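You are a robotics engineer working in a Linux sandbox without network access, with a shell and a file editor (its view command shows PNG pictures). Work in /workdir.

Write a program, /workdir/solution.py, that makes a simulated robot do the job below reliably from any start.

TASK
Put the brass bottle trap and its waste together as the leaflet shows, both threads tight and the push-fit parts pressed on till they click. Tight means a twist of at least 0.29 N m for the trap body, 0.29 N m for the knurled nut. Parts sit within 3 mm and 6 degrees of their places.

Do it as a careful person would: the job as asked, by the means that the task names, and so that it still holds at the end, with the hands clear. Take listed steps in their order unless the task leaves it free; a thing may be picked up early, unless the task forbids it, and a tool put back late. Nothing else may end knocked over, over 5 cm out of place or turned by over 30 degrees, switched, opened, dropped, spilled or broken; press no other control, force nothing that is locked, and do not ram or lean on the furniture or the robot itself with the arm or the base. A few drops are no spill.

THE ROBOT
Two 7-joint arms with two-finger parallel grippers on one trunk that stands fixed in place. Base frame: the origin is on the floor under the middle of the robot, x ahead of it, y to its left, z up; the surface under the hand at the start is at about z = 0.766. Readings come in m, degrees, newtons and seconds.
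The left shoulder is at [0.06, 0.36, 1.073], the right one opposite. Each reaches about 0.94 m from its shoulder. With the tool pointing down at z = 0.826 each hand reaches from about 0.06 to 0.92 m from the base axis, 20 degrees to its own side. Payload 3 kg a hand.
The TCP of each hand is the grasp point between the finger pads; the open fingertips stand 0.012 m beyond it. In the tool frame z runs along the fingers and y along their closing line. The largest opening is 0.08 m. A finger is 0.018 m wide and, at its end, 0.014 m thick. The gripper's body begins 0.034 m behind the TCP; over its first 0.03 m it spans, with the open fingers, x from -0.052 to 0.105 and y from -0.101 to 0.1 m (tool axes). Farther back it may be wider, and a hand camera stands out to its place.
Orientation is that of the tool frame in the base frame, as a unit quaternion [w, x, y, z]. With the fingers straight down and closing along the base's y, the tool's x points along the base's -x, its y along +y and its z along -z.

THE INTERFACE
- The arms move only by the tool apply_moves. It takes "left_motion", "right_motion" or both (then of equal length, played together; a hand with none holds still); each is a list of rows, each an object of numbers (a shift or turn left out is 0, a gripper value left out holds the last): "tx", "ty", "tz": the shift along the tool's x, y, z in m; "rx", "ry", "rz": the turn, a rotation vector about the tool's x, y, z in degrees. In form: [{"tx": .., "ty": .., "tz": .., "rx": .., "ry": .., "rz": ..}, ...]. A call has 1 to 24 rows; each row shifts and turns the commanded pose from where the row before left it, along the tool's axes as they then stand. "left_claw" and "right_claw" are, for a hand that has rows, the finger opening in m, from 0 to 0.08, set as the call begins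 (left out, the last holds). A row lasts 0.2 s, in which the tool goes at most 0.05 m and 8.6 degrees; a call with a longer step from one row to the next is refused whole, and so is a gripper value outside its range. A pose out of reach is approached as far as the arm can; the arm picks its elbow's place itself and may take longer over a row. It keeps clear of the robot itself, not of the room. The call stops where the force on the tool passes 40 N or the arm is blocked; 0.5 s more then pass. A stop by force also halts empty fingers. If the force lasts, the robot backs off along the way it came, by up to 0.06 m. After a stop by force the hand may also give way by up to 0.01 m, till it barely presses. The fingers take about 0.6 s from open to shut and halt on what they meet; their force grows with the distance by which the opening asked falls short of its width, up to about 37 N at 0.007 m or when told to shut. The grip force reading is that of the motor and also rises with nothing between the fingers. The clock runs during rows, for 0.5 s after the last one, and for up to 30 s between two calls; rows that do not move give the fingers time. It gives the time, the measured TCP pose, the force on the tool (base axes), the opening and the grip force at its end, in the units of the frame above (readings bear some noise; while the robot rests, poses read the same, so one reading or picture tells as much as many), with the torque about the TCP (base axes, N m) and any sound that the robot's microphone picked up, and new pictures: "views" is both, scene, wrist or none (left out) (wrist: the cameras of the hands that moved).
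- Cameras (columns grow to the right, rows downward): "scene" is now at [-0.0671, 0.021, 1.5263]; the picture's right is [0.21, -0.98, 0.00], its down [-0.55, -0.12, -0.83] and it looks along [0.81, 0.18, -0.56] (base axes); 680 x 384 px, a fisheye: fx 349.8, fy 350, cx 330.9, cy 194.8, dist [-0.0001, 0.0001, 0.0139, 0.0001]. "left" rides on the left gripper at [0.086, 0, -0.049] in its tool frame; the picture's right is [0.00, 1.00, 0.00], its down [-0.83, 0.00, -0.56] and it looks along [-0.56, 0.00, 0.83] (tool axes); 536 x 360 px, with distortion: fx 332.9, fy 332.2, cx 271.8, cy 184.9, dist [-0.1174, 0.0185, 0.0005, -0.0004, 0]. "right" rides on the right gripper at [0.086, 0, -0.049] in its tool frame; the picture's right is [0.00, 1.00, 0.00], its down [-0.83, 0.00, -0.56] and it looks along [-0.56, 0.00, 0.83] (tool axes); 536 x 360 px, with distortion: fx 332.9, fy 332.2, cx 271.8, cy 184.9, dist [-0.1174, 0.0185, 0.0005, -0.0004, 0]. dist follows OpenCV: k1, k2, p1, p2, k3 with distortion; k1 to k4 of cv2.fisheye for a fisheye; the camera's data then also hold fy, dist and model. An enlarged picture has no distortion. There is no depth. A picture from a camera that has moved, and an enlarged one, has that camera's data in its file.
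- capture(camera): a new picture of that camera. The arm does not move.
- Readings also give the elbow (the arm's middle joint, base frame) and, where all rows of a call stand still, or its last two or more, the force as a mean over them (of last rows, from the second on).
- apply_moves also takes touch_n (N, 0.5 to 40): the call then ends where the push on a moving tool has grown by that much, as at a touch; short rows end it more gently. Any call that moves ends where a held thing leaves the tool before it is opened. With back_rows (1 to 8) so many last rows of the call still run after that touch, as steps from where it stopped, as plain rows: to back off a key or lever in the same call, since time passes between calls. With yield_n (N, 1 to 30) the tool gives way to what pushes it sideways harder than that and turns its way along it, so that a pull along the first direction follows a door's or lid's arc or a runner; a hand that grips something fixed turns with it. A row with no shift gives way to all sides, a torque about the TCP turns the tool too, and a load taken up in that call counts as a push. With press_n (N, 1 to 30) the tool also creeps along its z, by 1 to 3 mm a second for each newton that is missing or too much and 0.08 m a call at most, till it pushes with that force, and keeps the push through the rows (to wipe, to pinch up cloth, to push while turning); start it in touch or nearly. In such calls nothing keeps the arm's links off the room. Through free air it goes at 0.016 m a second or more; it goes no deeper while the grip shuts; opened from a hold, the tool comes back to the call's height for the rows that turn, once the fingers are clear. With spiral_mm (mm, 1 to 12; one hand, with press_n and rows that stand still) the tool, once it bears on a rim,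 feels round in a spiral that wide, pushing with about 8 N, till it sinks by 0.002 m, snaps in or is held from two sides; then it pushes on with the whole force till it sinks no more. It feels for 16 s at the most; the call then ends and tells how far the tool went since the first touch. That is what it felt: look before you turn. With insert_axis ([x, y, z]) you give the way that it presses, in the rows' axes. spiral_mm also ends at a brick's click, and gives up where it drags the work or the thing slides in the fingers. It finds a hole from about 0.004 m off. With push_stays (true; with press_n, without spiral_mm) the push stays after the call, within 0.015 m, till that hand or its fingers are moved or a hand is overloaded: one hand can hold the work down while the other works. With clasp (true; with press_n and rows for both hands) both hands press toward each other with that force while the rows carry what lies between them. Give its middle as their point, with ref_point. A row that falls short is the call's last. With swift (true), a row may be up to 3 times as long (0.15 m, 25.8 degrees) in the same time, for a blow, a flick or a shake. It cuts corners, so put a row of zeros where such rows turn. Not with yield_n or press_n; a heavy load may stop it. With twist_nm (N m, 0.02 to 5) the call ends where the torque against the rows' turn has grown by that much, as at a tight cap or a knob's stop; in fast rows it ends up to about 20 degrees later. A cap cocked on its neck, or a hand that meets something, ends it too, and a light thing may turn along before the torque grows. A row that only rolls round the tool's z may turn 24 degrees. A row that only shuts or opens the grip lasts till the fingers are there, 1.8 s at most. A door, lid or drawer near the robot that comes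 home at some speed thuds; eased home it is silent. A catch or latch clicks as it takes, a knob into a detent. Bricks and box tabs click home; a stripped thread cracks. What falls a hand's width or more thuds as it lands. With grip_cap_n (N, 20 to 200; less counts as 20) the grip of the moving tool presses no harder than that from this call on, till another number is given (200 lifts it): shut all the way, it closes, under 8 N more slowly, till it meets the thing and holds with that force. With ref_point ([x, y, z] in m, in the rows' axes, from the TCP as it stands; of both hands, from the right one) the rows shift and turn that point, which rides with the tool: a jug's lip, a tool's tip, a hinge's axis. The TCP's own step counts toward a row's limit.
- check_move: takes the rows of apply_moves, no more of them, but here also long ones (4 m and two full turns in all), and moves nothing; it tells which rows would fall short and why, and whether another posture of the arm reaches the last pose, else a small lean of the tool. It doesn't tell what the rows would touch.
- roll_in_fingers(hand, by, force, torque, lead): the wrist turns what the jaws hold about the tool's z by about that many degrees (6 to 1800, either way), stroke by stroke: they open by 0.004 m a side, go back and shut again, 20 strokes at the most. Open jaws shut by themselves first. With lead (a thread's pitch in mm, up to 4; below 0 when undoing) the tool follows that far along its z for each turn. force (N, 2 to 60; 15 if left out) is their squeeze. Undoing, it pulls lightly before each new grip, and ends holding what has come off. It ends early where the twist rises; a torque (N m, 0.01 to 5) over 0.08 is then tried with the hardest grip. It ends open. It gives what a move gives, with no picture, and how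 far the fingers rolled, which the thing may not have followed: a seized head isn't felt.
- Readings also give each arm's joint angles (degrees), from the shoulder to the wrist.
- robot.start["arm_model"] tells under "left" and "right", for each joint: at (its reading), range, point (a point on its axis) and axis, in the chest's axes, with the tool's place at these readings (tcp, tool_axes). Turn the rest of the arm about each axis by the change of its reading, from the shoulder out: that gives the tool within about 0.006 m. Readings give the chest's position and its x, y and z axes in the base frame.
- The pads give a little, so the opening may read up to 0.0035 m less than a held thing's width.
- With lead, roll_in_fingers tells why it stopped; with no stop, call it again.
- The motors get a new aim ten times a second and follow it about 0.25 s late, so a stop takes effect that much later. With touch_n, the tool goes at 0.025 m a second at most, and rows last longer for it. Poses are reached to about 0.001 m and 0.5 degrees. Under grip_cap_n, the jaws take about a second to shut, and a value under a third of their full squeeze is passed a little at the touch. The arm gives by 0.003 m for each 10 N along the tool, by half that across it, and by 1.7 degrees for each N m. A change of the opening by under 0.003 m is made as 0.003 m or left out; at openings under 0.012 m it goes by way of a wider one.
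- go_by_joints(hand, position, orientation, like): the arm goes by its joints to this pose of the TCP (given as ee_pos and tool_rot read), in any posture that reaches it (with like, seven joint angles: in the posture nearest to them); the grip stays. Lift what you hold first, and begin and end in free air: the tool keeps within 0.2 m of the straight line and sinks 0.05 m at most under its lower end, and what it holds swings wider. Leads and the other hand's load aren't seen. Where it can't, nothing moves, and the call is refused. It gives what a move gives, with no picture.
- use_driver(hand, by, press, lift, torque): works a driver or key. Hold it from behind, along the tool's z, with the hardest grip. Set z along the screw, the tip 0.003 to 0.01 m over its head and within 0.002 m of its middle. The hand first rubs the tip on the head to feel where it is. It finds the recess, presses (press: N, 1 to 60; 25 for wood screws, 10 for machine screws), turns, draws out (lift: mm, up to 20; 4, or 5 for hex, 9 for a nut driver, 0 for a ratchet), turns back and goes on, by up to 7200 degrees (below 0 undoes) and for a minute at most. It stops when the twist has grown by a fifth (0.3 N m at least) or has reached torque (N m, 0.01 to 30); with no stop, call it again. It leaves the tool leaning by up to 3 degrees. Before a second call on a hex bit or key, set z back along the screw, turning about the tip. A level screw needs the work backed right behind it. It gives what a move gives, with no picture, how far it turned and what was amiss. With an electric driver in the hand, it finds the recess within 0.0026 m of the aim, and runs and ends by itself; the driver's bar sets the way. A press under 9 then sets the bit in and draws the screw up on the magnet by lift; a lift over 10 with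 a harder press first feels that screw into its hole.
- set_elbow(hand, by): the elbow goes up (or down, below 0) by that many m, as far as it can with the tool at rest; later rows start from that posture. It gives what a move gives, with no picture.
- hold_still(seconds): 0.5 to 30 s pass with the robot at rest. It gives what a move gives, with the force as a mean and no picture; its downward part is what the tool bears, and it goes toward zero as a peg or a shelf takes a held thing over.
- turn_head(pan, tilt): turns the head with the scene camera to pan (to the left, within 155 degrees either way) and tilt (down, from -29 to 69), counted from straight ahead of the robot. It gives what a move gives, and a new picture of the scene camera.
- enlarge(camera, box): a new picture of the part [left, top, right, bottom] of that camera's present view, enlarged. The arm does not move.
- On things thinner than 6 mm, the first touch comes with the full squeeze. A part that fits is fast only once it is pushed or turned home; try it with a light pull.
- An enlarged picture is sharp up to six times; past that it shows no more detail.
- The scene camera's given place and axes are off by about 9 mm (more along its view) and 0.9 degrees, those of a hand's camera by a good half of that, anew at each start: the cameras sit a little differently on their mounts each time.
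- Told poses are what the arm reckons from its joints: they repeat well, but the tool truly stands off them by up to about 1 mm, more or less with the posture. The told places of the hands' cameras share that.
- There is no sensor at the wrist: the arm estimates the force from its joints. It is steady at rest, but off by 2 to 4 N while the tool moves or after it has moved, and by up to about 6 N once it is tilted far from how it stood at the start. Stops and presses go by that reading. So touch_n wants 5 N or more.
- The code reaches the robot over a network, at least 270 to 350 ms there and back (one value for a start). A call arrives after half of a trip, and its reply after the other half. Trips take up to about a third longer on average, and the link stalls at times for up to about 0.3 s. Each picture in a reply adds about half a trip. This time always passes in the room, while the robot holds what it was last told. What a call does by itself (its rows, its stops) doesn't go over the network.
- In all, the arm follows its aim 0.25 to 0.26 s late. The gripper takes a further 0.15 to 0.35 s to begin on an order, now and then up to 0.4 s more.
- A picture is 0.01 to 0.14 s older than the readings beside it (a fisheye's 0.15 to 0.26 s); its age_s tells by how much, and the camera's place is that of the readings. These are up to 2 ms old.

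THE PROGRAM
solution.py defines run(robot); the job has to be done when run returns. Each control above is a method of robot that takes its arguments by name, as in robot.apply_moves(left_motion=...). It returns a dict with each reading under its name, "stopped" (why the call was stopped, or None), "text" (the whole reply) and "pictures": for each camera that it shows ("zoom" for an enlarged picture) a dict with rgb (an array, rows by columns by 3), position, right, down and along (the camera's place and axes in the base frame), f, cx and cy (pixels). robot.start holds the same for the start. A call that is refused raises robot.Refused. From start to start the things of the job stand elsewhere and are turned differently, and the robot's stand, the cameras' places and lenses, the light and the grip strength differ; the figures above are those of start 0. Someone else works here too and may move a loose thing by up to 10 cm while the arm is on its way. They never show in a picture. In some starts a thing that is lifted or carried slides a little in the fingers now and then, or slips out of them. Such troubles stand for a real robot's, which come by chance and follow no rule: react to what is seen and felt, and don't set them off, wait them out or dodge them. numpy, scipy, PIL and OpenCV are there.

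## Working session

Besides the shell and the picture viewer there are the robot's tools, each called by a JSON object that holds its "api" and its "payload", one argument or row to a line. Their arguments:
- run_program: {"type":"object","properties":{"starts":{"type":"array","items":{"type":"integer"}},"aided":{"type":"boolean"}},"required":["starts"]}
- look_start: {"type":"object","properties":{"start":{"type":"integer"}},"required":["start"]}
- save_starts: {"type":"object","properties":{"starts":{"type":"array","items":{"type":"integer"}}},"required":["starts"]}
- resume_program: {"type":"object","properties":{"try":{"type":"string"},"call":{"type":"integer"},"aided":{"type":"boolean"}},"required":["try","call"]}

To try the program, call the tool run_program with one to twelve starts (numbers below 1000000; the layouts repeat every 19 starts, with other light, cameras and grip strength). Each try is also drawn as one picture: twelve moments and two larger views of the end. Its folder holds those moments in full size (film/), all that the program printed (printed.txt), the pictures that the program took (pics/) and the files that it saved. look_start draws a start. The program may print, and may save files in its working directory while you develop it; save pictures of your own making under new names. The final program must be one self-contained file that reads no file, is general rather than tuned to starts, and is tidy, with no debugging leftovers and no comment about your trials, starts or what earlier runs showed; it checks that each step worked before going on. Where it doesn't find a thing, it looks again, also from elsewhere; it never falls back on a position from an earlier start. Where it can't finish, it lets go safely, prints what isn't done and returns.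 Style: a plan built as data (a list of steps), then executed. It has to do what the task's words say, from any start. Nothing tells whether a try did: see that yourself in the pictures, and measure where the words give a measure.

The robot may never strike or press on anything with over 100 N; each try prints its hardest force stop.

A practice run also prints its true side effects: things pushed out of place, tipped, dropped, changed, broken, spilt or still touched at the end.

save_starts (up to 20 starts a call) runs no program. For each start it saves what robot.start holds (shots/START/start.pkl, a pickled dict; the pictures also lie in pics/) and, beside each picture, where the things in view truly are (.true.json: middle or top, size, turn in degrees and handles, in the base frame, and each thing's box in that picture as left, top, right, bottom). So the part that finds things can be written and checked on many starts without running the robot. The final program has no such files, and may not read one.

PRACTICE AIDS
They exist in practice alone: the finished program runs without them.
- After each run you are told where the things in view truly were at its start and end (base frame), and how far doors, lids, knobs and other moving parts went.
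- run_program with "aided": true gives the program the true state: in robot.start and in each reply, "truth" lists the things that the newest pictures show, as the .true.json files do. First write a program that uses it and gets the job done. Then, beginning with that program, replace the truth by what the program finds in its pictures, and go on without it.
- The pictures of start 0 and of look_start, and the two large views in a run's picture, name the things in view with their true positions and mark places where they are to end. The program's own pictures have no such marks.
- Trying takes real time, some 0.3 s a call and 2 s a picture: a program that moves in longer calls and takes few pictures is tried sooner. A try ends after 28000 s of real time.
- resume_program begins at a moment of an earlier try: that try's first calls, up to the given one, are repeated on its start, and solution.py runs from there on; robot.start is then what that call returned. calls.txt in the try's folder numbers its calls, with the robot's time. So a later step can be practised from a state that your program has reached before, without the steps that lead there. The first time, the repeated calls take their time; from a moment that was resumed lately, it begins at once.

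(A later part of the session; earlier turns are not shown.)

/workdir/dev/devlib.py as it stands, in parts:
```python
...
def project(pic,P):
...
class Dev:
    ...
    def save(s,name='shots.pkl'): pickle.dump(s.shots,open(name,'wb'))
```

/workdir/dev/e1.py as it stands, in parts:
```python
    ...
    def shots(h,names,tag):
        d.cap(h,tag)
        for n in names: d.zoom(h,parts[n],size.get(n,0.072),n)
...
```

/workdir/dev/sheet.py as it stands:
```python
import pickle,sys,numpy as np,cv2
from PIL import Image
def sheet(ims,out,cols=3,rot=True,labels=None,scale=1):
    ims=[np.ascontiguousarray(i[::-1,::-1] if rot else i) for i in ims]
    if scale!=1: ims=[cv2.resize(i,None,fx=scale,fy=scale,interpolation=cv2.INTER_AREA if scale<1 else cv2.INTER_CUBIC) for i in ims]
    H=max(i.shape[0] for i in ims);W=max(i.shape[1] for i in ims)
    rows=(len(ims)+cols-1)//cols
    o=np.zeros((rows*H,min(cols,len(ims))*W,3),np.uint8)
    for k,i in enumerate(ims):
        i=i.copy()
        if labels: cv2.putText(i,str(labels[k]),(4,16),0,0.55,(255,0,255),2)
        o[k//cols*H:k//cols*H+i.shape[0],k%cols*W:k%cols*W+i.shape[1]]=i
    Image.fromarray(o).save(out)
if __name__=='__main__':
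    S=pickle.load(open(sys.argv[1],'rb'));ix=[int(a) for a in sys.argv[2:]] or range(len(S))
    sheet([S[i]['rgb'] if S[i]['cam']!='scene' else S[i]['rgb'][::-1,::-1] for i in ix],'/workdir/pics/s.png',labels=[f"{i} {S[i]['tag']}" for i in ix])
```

View /workdir/pics/s1.png

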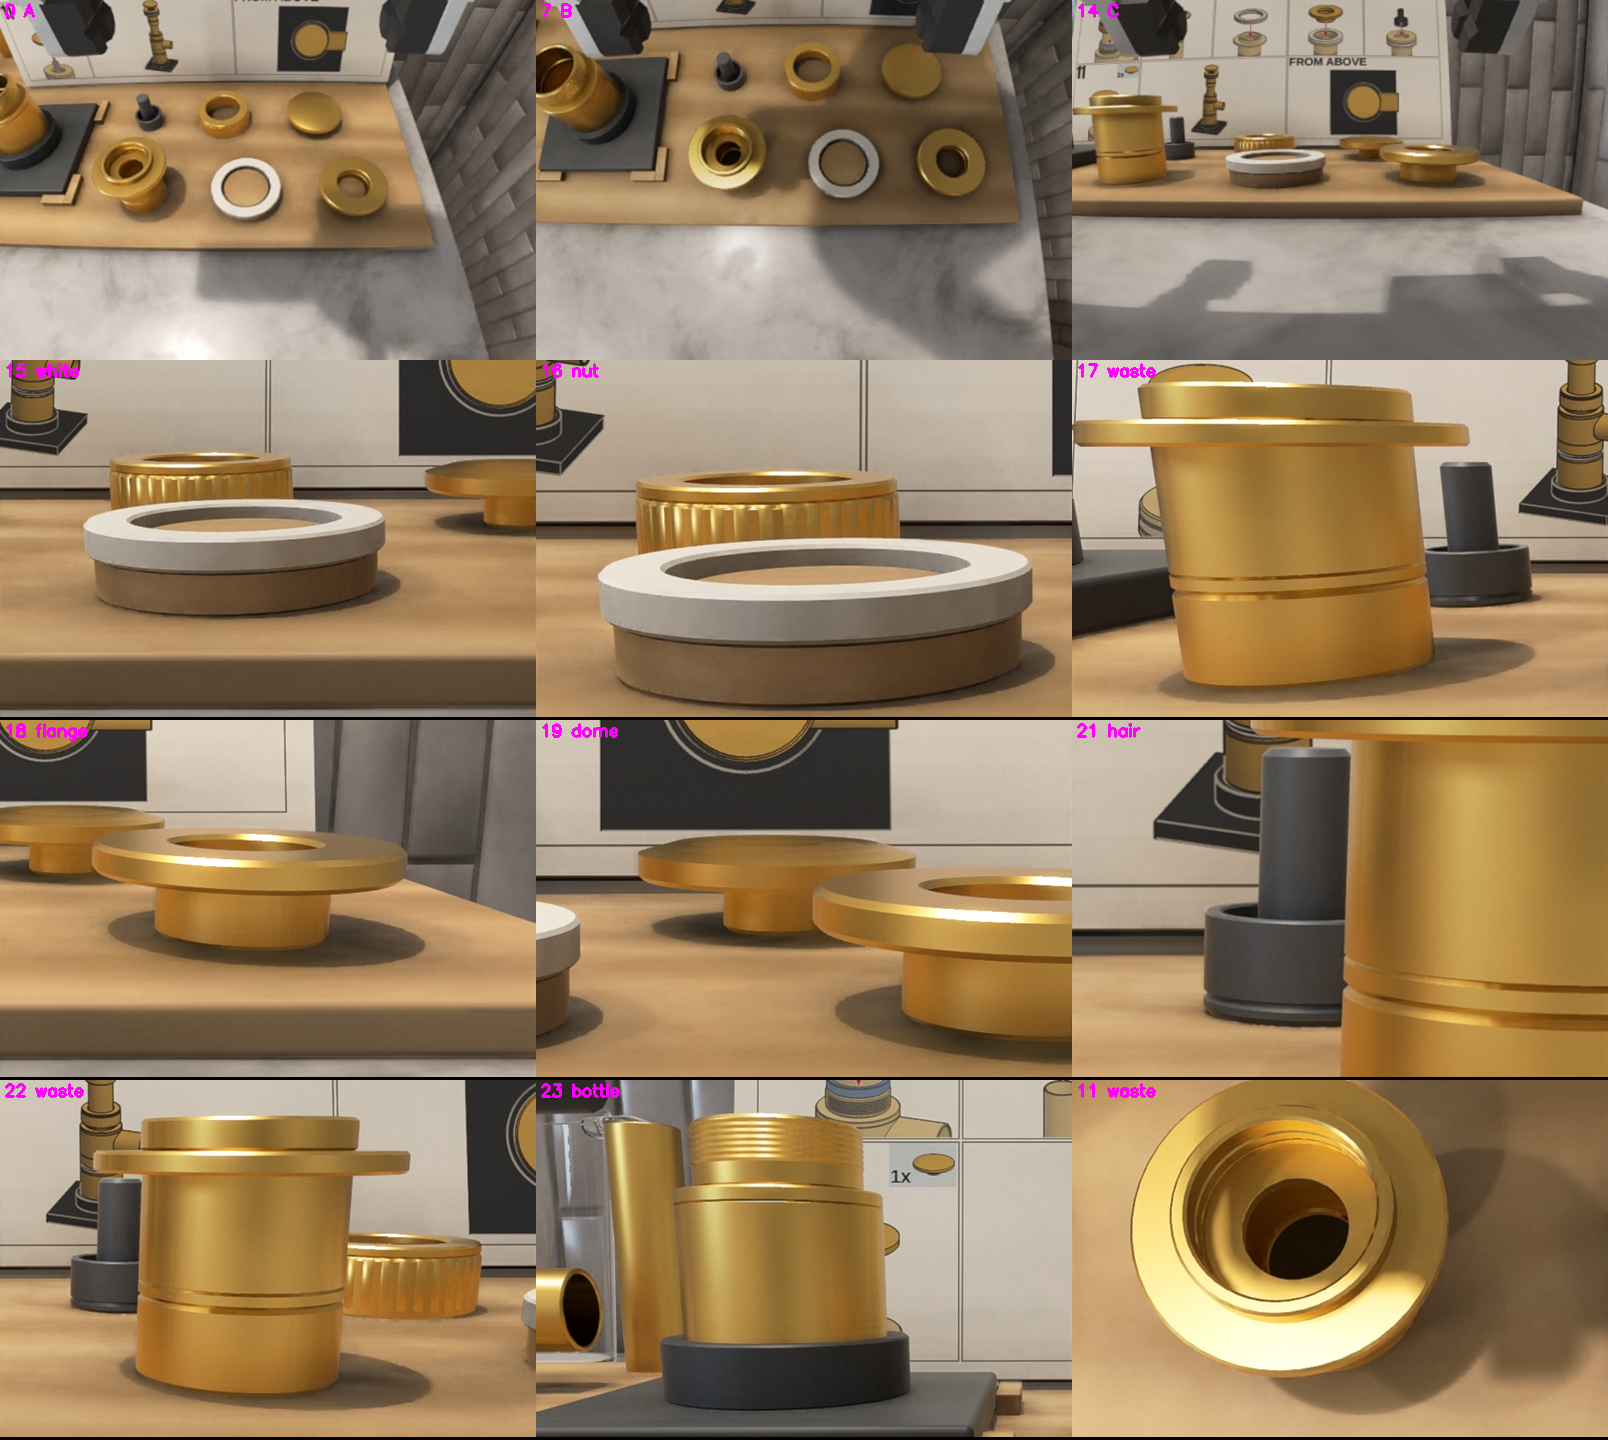

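View /workdir/pics/s.png

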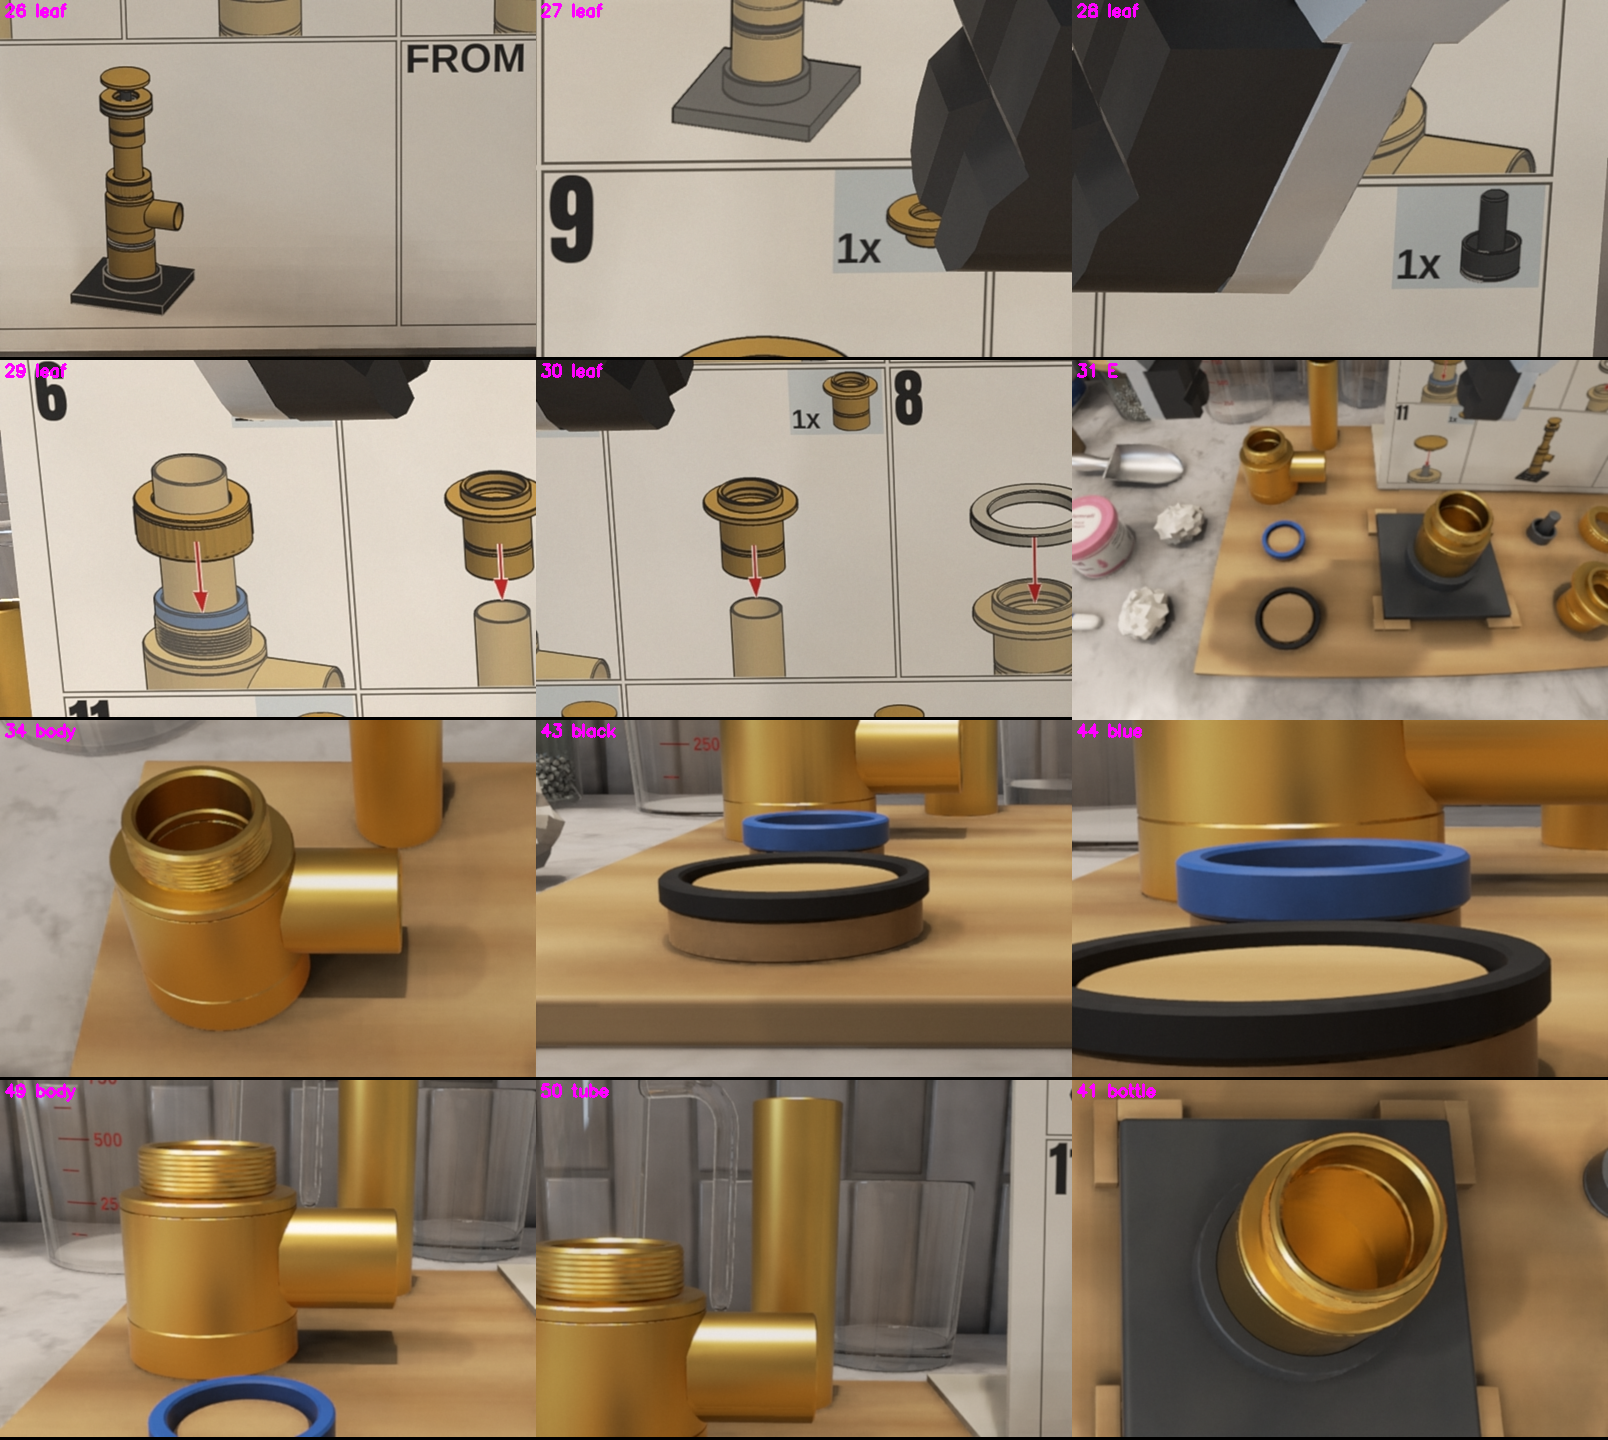

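```bash
cd /workdir; cat > dev/meas.py <<'E'
import sys; sys.path.insert(0,'/workdir/dev')
from devlib import *
from sheet import sheet
from scipy.optimize import least_squares
from scipy.ndimage import map_coordinates
S=pickle.load(open('runs/004_start0/shots.pkl','rb'))
POS={'black':[0.528,0.26],'tube':[0.758,0.235],'blue':[0.605,0.27],'white':[0.533,-0.09],'hair':[0.618,0.01],
    'body':[0.683,0.2895],'nut':[0.62,-0.065],'waste':[0.533,0],'flange':[0.533,-0.18],'dome':[0.62,-0.155],'bottle':[0.583,0.125]}
def corr(pic,c):
    p=dict(pic);R=np.array([pic['right'],pic['down'],pic['along']]).T
    p['position']=pic['position']+R@c[:3]*1e-3
    R=R@Rot.from_rotvec(np.radians(c[3:])).as_matrix()
    p['right'],p['down'],p['along']=R.T
    return p
def circ(xy,r,z,a): return np.c_[xy[0]+r*1e-3*np.cos(a),xy[1]+r*1e-3*np.sin(a),np.full(len(a),0.775+z*1e-3)]
if __name__=='__main__':
  # SIFT bundle on the full frames
  sift=cv2.SIFT_create(contrastThreshold=0.015)
  for cam,pairs in (('right',[(0,7),(0,14),(14,20),(24,25),(0,25),(20,24),(14,25),(0,24)]),('left',[(31,37),(31,42),(42,48),(31,48)])):
    M=[]
    for a,b in pairs:
        f=[sift.detectAndCompute(cv2.cvtColor(S[i]['rgb'],cv2.COLOR_RGB2GRAY),None) for i in (a,b)]
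        m=[x for x,y in cv2.BFMatcher().knnMatch(f[0][1],f[1][1],k=2) if x.distance<0.75*y.distance]
        ua=np.array([f[0][0][x.queryIdx].pt for x in m]);ub=np.array([f[1][0][x.trainIdx].pt for x in m])
        k=np.linalg.norm(ua-ub,axis=1)>3
        def und(p,u):
            K=np.array([[p['f'],0,p['cx']],[0,p['fy'],p['cy']],[0,0,1]]);x=cv2.undistortPoints((u+0.25)[:,None],K,p['dist'])[:,0];return np.c_[x,np.ones(len(x))]
        M.append((a,b,und(S[a],ua[k]),und(S[b],ub[k])));print(a,b,k.sum())
    def res(c):
        o=[]
        for a,b,xa,xb in M:
            A,B=corr(S[a],c),corr(S[b],c)
            da=xa@np.array([A['right'],A['down'],A['along']]);db=xb@np.array([B['right'],B['down'],B['along']])
            t=A['position']-B['position'];n=np.cross(t,da);n/=np.linalg.norm(n,axis=1)[:,None]
            o.append((n*db).sum(1)*333)
        return np.r_[np.concatenate(o),c[:3]/10,c[3:]]
    r=least_squares(res,np.zeros(6),loss='cauchy',f_scale=2);r=least_squares(res,r.x,loss='cauchy',f_scale=0.5)
    print(cam,r.x.round(2),np.median(abs(r.fun)))
E
python3 dev/meas.py
```

```text
0 7 71
0 14 70
14 20 118
24 25 219
0 25 78
20 24 148
14 25 137
0 24 87
right [-28.08  -1.18   4.93   0.13  -0.38   0.13] 0.3885290427991419
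31 37 116
31 42 46
42 48 54
31 48 42
left [ 0.35 -3.55 -2.18 -0.31 -0.3  -0.44] 0.47327735409420846
```

```bash
cd /workdir; cat > dev/meas2.py <<'E'
from meas import *
def edges(pic,P,T,rng):
    u=project(pic,P);t=project(pic,P+1e-4*T)-u;t/=np.linalg.norm(t,axis=1)[:,None];n=np.c_[-t[:,1],t[:,0]]
    img=cv2.GaussianBlur(pic['rgb'].astype(np.float32),(0,0),1.0)
    s=np.arange(-rng,rng+.1,0.5);q=u[:,None]+s[None,:,None]*n[:,None]
    v=np.stack([map_coordinates(img[...,c],[q[...,1],q[...,0]],order=1,cval=np.nan) for c in range(3)],-1)
    g=np.linalg.norm(np.gradient(v,axis=1),axis=2);ok=np.isfinite(g).all(1);g=np.nan_to_num(g)
    k=g.argmax(1);return ok&(g.max(1)>3),u+s[k][:,None]*n,n
def cal(items,names):
    x=np.r_[np.zeros(6),[v for v in names.values()]];keys=list(names)
    def pts(x,it):
        i,part,r,z,half=it;g=lambda v:x[6+keys.index(v)] if isinstance(v,str) else v
        d=S[i]['position'][:2]-POS[part];a0=np.arctan2(d[1],d[0]);a=a0+np.radians(np.linspace(*half,40))
        return circ(POS[part],g(r),g(z),a),np.c_[-np.sin(a),np.cos(a),0*a]
    for rng in (45,30,20,10,6,4,3,3):
        E=[edges(corr(S[it[0]],x[:6]),*pts(x,it),rng) for it in items]
        def res(x):
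            return np.concatenate([((project(corr(S[it[0]],x[:6]),pts(x,it)[0])-q)*n).sum(1)[ok] for it,(ok,q,n) in zip(items,E)])
        r=least_squares(res,x,loss='cauchy',f_scale=max(rng/5,1));x=r.x
    print(x[:6].round(2),dict(zip(keys,x[6:].round(2))),np.median(abs(r.fun)))
    out=[]
    for i in sorted({it[0] for it in items}):
        im=S[i]['rgb'].copy()
        for it in items:
            if it[0]==i:
                for u in project(corr(S[i],x[:6]),pts(x,it)[0]): cv2.circle(im,(int(u[0]*8),int(u[1]*8)),10,(255,0,0),-1,shift=3)
        out.append(im)
    return x[:6],out
far=(110,250);near=(-70,70);al=(0,360)
c1,o1=cal([(i,'white','ro',13.5,far) for i in(1,8)]+[(i,'white','ri',13.8,near) for i in (1,8,15)]+[(i,'white','ro',8.4,near) for i in(1,15)]+
  [(i,'dome','rd','zd',far) for i in(6,)]+[(i,'flange','ro','zf',far) for i in(5,12)]+[(i,'waste','ro','zw',far) for i in(4,11)],dict(ro=28.5,ri=20,rd=27,zd=13,zf=17.5,zw=44))
c2,o2=cal([(i,'black','ro',12.5,far) for i in(32,38)]+[(i,'black','ri',12.8,near) for i in (32,38,43)]+[(i,'black','ro',8.4,near) for i in(32,43)]+
 [(i,'blue','rb',14.5,far) for i in(33,39,44)]+[(i,'blue','rbi',14.8,near) for i in (33,39)]+[(i,'blue','rb',8.4,near) for i in(33,)],dict(ro=26.5,ri=21.5,rb=19.5,rbi=16))
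sheet(o1+o2,'pics/s.png',cols=5,scale=0.6)
pickle.dump({'right':c1,'left':c2},open('dev/cal0.pkl','wb'))
E
python3 dev/meas2.py
```

```text
[ -3.03 -11.54   6.2   -1.77  -0.52  -0.07] {'ro': np.float64(28.09), 'ri': np.float64(21.62), 'rd': np.float64(26.44), 'zd': np.float64(17.43), 'zf': np.float64(17.65), 'zw': np.float64(34.88)} 0.6206239978643294
[ -9.72 -12.29   3.82  -2.26   1.44  -2.54] {'ro': np.float64(22.89), 'ri': np.float64(23.28), 'rb': np.float64(12.72), 'rbi': np.float64(15.66)} 1.7207174300959087
```

View /workdir/pics/s.png

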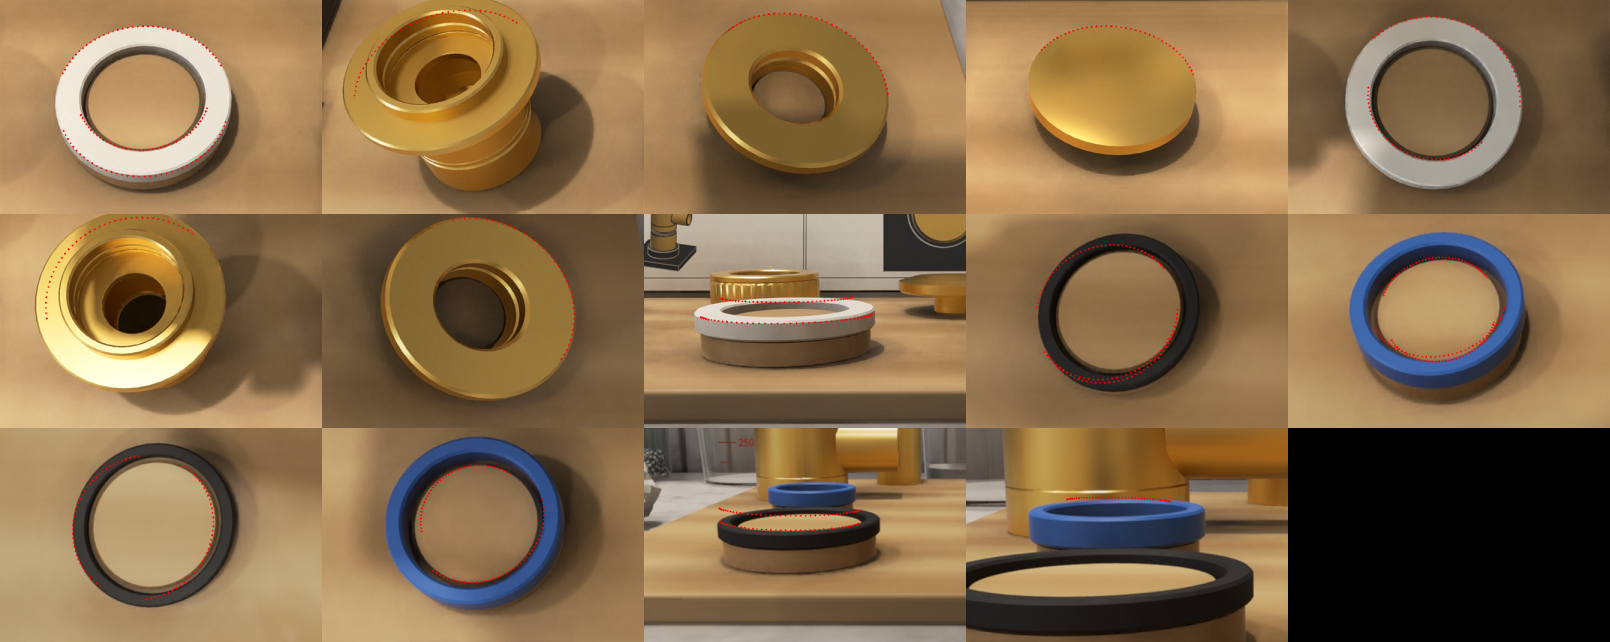

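```bash
cd /workdir; cat > dev/vis0.py <<'E'
from meas import *
from scipy.optimize import minimize
def ch(pts,c=0.5):
    "chamfer the corners; each vertex (r,z[,c])"
    P=[np.array(p[:2],float) for p in pts];o=[]
    for i,p in enumerate(P):
        cc=pts[i][2] if len(pts[i])>2 else c
        a,b=P[i-1]-p,P[(i+1)%len(P)]-p
        if cc==0 or p[0]==0 or (a[0]*b[1]-a[1]*b[0])>0: o.append(p);continue
        o+=[p+cc*a/np.linalg.norm(a),p+cc*b/np.linalg.norm(b)]
    return np.array(o)
def grad(pic,s=1.2):
    img=cv2.GaussianBlur(np.log(pic['rgb'].astype(np.float32)+25),(0,0),s)
    gx,gy=cv2.Sobel(img,-1,1,0)/8,cv2.Sobel(img,-1,0,1)/8
    return np.stack([(gx*gx).sum(2),(gx*gy).sum(2),(gy*gy).sum(2)],-1)
def visible(prof,P,C):
    m=np.zeros((1300,400),np.uint8);cv2.fillPoly(m,[np.round(prof*10+[0,100]).astype(np.int32)],1);m=cv2.erode(m,np.ones((2,2)))
    d=C-P;d/=np.linalg.norm(d,axis=1)[:,None];Q=P[:,None]+np.arange(0.4,120,0.4)[None,:,None]*d[:,None]
    r=np.minimum(np.hypot(Q[...,0],Q[...,1])*10+.5,399).astype(int);z=np.clip(Q[...,2]*10+100.5,0,1299).astype(int)
    return ~m[z,r].any(1)
def outline(prof,C,step=1.5):
    P=[];T=[]
    for i,(r,z) in enumerate(prof):
        if r==0: continue
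        a=np.arange(0,2*np.pi,step/r);P.append(np.c_[r*np.cos(a),r*np.sin(a),0*a+z]);T.append(np.c_[-np.sin(a),np.cos(a),0*a])
        r2,z2=prof[(i+1)%len(prof)]
        if abs(r2-r)<0.01 and z2-z>1.5:
            zz=np.arange(z+.5,z2,step)
            for sg in(1,-1):
                a=np.arctan2(C[1],C[0])+sg*np.arccos(min(1,r/np.hypot(*C[:2])))
                P.append(np.c_[0*zz+r*np.cos(a),0*zz+r*np.sin(a),zz]);T.append(np.tile([0,0,1.],(len(zz),1)))
    P,T=np.vstack(P),np.vstack(T);k=visible(prof,P,C);return P[k],T[k]
def uvn(pic,prof,org):
    P,T=outline(prof,(pic['position']-org)*1e3);P=org+P*1e-3
    u=project(pic,P);t=project(pic,P+1e-4*T)-u;t/=np.linalg.norm(t,axis=1)[:,None];return P,u,np.c_[-t[:,1],t[:,0]]
def score(G,u,n):
    g=cv2.remap(G,u[...,0].astype(np.float32),u[...,1].astype(np.float32),cv2.INTER_LINEAR)
    e=g[...,0]*n[:,0]**2+2*g[...,1]*n[:,0]*n[:,1]+g[...,2]*n[:,1]**2;tot=g[...,0]+g[...,2]
    m=np.sqrt(tot);return (m/(m+0.02)*(e/(tot+1e-9))**6).mean(-1)
def best(pic,prof,org,rng=60):
    P,u,n=uvn(pic,prof,org);c=u.mean(0);G=grad(pic,2.0);sh=np.mgrid[-rng:rng+1:3,-rng:rng+1:3].reshape(2,-1).T
    b=max((sc.max(),s,*sh[sc.argmax()]) for s in np.arange(0.94,1.061,0.015) for sc in [score(G,(c+(u-c)*s)[None]+sh[:,None],n)])
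    G=grad(pic);r=minimize(lambda x:-score(G,((c+(u-c)*(1+x[0]/100))+x[1:])[None],n)[0],[(b[1]-1)*100,b[2],b[3]],method='Powell')
    return P,c+(u-c)*(1+r.x[0]/100)+r.x[1:],r
def draw(pic,u,im=None):
    im=pic['rgb'].copy() if im is None else im
    for q in u: cv2.circle(im,(int(q[0]*8),int(q[1]*8)),8,(255,0,0),-1,cv2.LINE_AA,shift=3)
    return im
PROF={'white':[(20.2,0),(28.5,0),(28.5,6),(20.2,6)],'black':[(22,0),(26.5,0),(26.5,5),(22,5)],'blue':[(16,0),(19.5,0),(19.5,7),(16,7)],
'flange':[(13.2,0),(16.3,0),(16.3,13),(28.5,13),(28.5,18),(13.2,18)]}
Z0={'white':8,'black':8,'blue':8}
def org(n): return np.r_[POS[n],0.775+Z0.get(n,0)*1e-3]
if __name__=='__main__':
    cal={}
    for cam,its in (('right',[(1,'white'),(8,'white'),(15,'white'),(5,'flange'),(12,'flange'),(18,'flange')]),('left',[(32,'black'),(38,'black'),(43,'black'),(33,'blue'),(39,'blue'),(44,'blue')])):
        c=np.zeros(6)
        for rng in(60,24):
            B=[(i,)+best(corr(S[i],c),ch(PROF[n]),org(n),rng) for i,n in its]
            r=least_squares(lambda c:np.concatenate([((project(corr(S[i],c),P)-u)/np.sqrt(len(u))).ravel() for i,P,u,_ in B]+[c[:3]/20,c[3:]/2]),c,loss='soft_l1');c=r.x
            print(cam,c.round(2),[(b[3].x.round(1).tolist(),round(-b[3].fun,2)) for b in B])
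        cal[cam]=c;cal[cam+'im']=[draw(S[i],uvn(corr(S[i],c),ch(PROF[n]),org(n))[1]) for i,n in its]
    sheet(cal.pop('rightim')+cal.pop('leftim'),'pics/s.png',cols=3,scale=0.8);pickle.dump(cal,open('dev/cal0.pkl','wb'))
E
time python3 dev/vis0.py
```

```text
right [-4.7  -0.32  5.34  0.3  -0.27  0.13] [([3.4, 30.1, 7.4], np.float64(0.85)), ([3.6, 25.6, 10.1], np.float64(0.83)), ([1.1, 34.9, 8.5], np.float64(0.75)), ([3.6, 24.0, 8.5], np.float64(0.65)), ([3.5, 21.2, 12.3], np.float64(0.74)), ([-1.1, 22.2, 8.1], np.float64(0.62))]
right [-4.8  -0.17  4.98  0.34 -0.22  0.11] [([1.2, -1.2, -0.2], np.float64(0.86)), ([1.5, -1.0, -0.0], np.float64(0.84)), ([-0.1, -0.8, 1.0], np.float64(0.75)), ([1.8, -0.4, -0.6], np.float64(0.66)), ([1.7, 1.0, 0.7], np.float64(0.74)), ([-3.6, 0.2, -1.3], np.float64(0.63))]
left [-1.59 -1.57 -0.98  0.16 -0.16 -0.15] [([1.3, 12.8, 14.0], np.float64(0.79)), ([1.4, 11.1, 16.2], np.float64(0.88)), ([-1.2, 9.7, 12.5], np.float64(0.72)), ([2.3, 17.4, 17.4], np.float64(0.79)), ([2.8, 15.4, 19.2], np.float64(0.79)), ([-1.0, 16.2, 16.2], np.float64(0.74))]
left [-1.91 -1.48 -1.08  0.18 -0.11 -0.19] [([1.7, 1.2, 1.0], np.float64(0.79)), ([1.9, -0.7, 2.2], np.float64(0.88)), ([-1.1, -0.1, 0.6], np.float64(0.72)), ([2.7, 0.8, -1.2], np.float64(0.8)), ([3.1, -1.3, 0.2], np.float64(0.79)), ([0.0, 1.3, -1.3], np.float64(0.76))]
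real	0m16.890s
user	0m14.301s
sys	0m2.564s
```

View /workdir/pics/s.png

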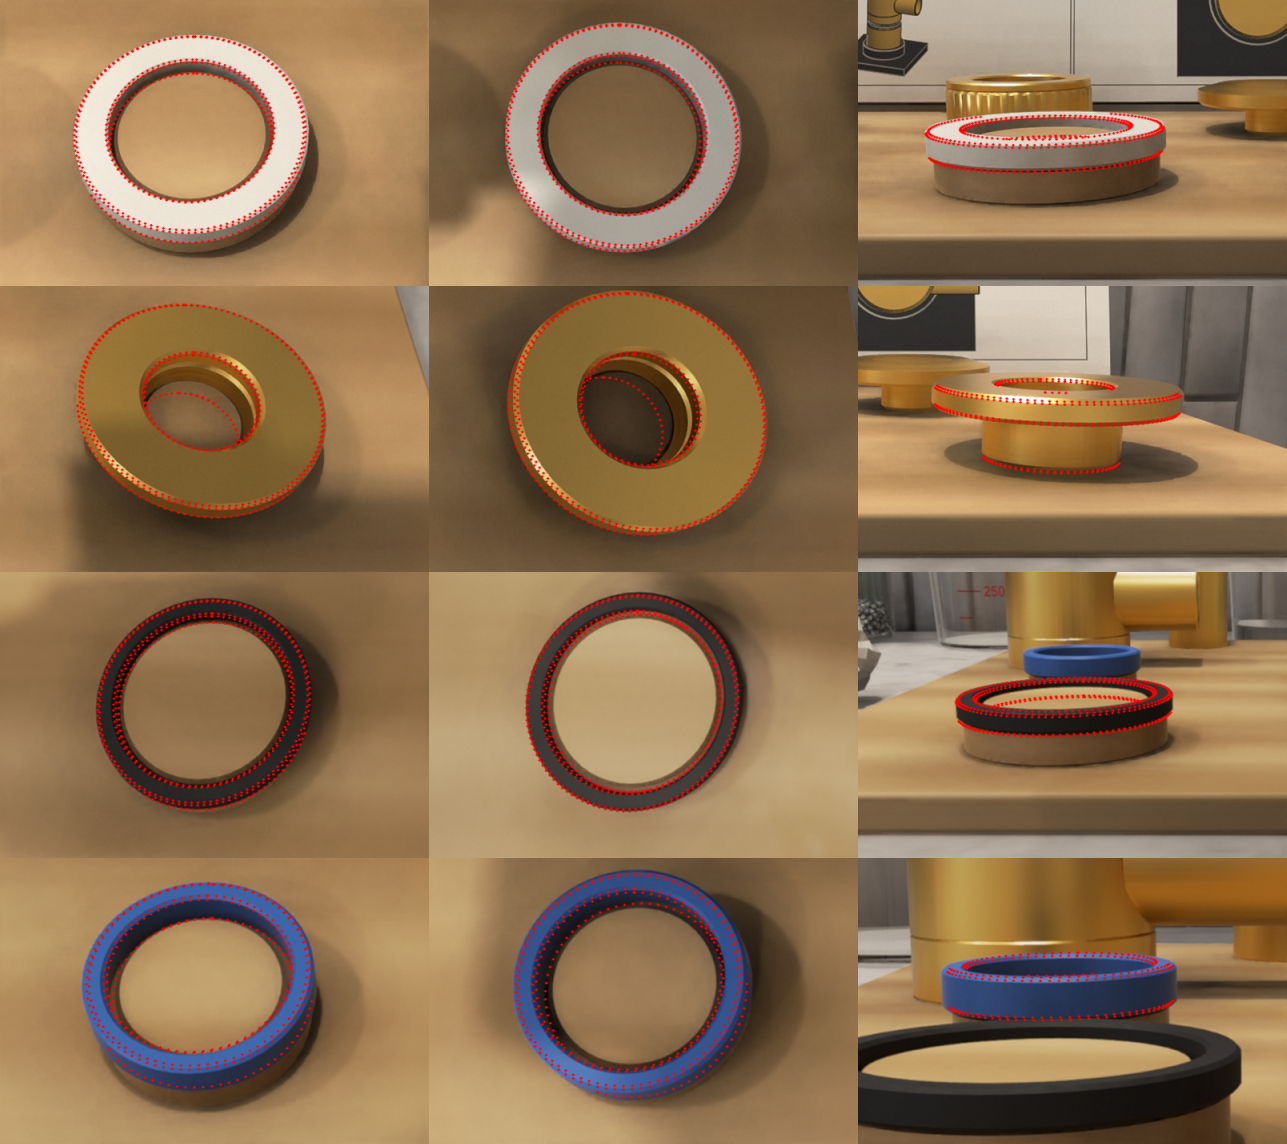

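```bash
cd /workdir; cat > dev/side.py <<'E'
from vis0 import *
cal=pickle.load(open('dev/cal0.pkl','rb'))
def side(i,n,zr,rr=30,k=9,dz=0):
    pic=corr(S[i],cal[S[i]['cam']]);o=org(n);C=(pic['position']-o)*1e3
    r,z=np.meshgrid(np.arange(-rr*k,rr*k)/k,np.arange(zr[1]*k,zr[0]*k,-1)/k)
    a=np.arctan2(C[1],C[0])+np.sign(r)*np.arccos(abs(r)/np.hypot(*C[:2]))
    P=o+1e-3*np.stack([abs(r)*np.cos(a),abs(r)*np.sin(a),z+dz],-1).reshape(-1,3)
    u=project(pic,P).reshape(*r.shape,2).astype(np.float32);im=cv2.remap(pic['rgb'],u[...,0],u[...,1],cv2.INTER_CUBIC)
    ov=im.copy()
    for v in range(-rr,rr+1):
        if v%5==0: cv2.line(ov,((v+rr)*k,0),((v+rr)*k,9999),(0,255,255),1);cv2.putText(im,str(abs(v)),((v+rr)*k+2,im.shape[0]-3),0,0.4,(0,0,255),1)
    for v in range(zr[0],zr[1]):
        if v%5==0: cv2.line(ov,(0,(zr[1]-v)*k),(9999,(zr[1]-v)*k),(0,255,255),1);cv2.putText(im,str(v),(rr*k+2,(zr[1]-v)*k-2),0,0.4,(0,0,255),1)
    return cv2.addWeighted(im,0.7,ov,0.3,0)
if __name__=='__main__':
    a=[side(22,'waste',(-3,53)),side(23,'bottle',(30,86)),side(49,'body',(14,70))]
    b=[side(18,'flange',(-3,22)),side(19,'dome',(-3,22)),side(16,'nut',(-3,22))]
    c=[side(17,'hair',(-3,38)),side(50,'tube',(72,113)),side(49,'body',(-3,38))]
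    from PIL import Image
    Image.fromarray(np.vstack([np.hstack(a),np.hstack(b),np.hstack(c)])).save('pics/s.png')
E
python3 dev/side.py
```

```text
(no output)
```

View /workdir/pics/s.png

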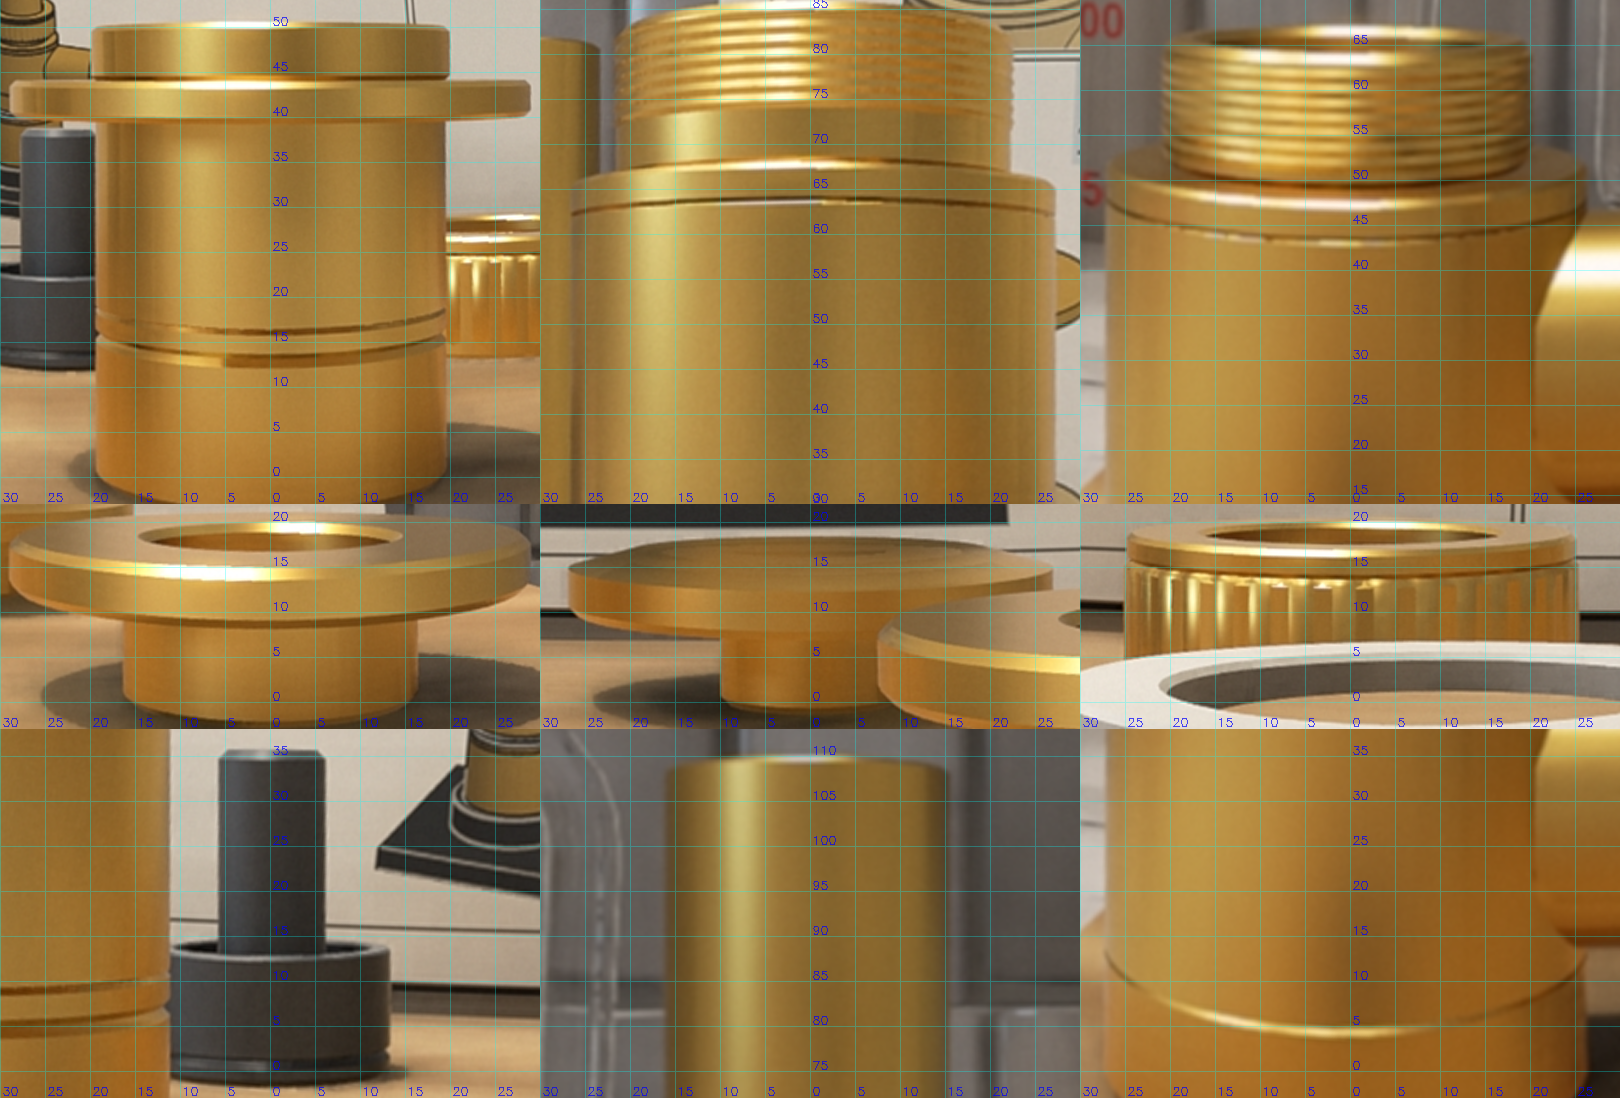

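```bash
cd /workdir; cat > dev/top.py <<'E'
from side import *
def top(i,n,z,rr=30,k=9):
    pic=corr(S[i],cal[S[i]['cam']]);o=org(n)
    y,x=np.meshgrid(np.arange(rr*k,-rr*k,-1)/k,np.arange(rr*k,-rr*k,-1)/k)
    P=o+1e-3*np.stack([x,y,0*x+z],-1).reshape(-1,3)
    u=project(pic,P).reshape(*x.shape,2).astype(np.float32);im=cv2.remap(pic['rgb'],u[...,0],u[...,1],cv2.INTER_CUBIC)
    im=(255*(im/255.)**0.7).astype(np.uint8)
    for v in range(-rr,rr+1):
        l=8 if v%5==0 else 3
        cv2.line(im,((v+rr)*k,rr*k-l),((v+rr)*k,rr*k+l),(255,0,0),1);cv2.line(im,(rr*k-l,(v+rr)*k),(rr*k+l,(v+rr)*k),(255,0,0),1)
    return im
from PIL import Image
L=[top(11,'waste',50),top(41,'bottle',83),top(40,'body',66),top(12,'flange',18),top(10,'nut',19),top(9,'hair',14),top(8,'white',6),top(38,'black',5),top(39,'blue',7)]
Image.fromarray(np.vstack([np.hstack(L[i:i+3]) for i in(0,3,6)])).save('pics/s.png')
E
python3 dev/top.py
```

```text
(no output)
```

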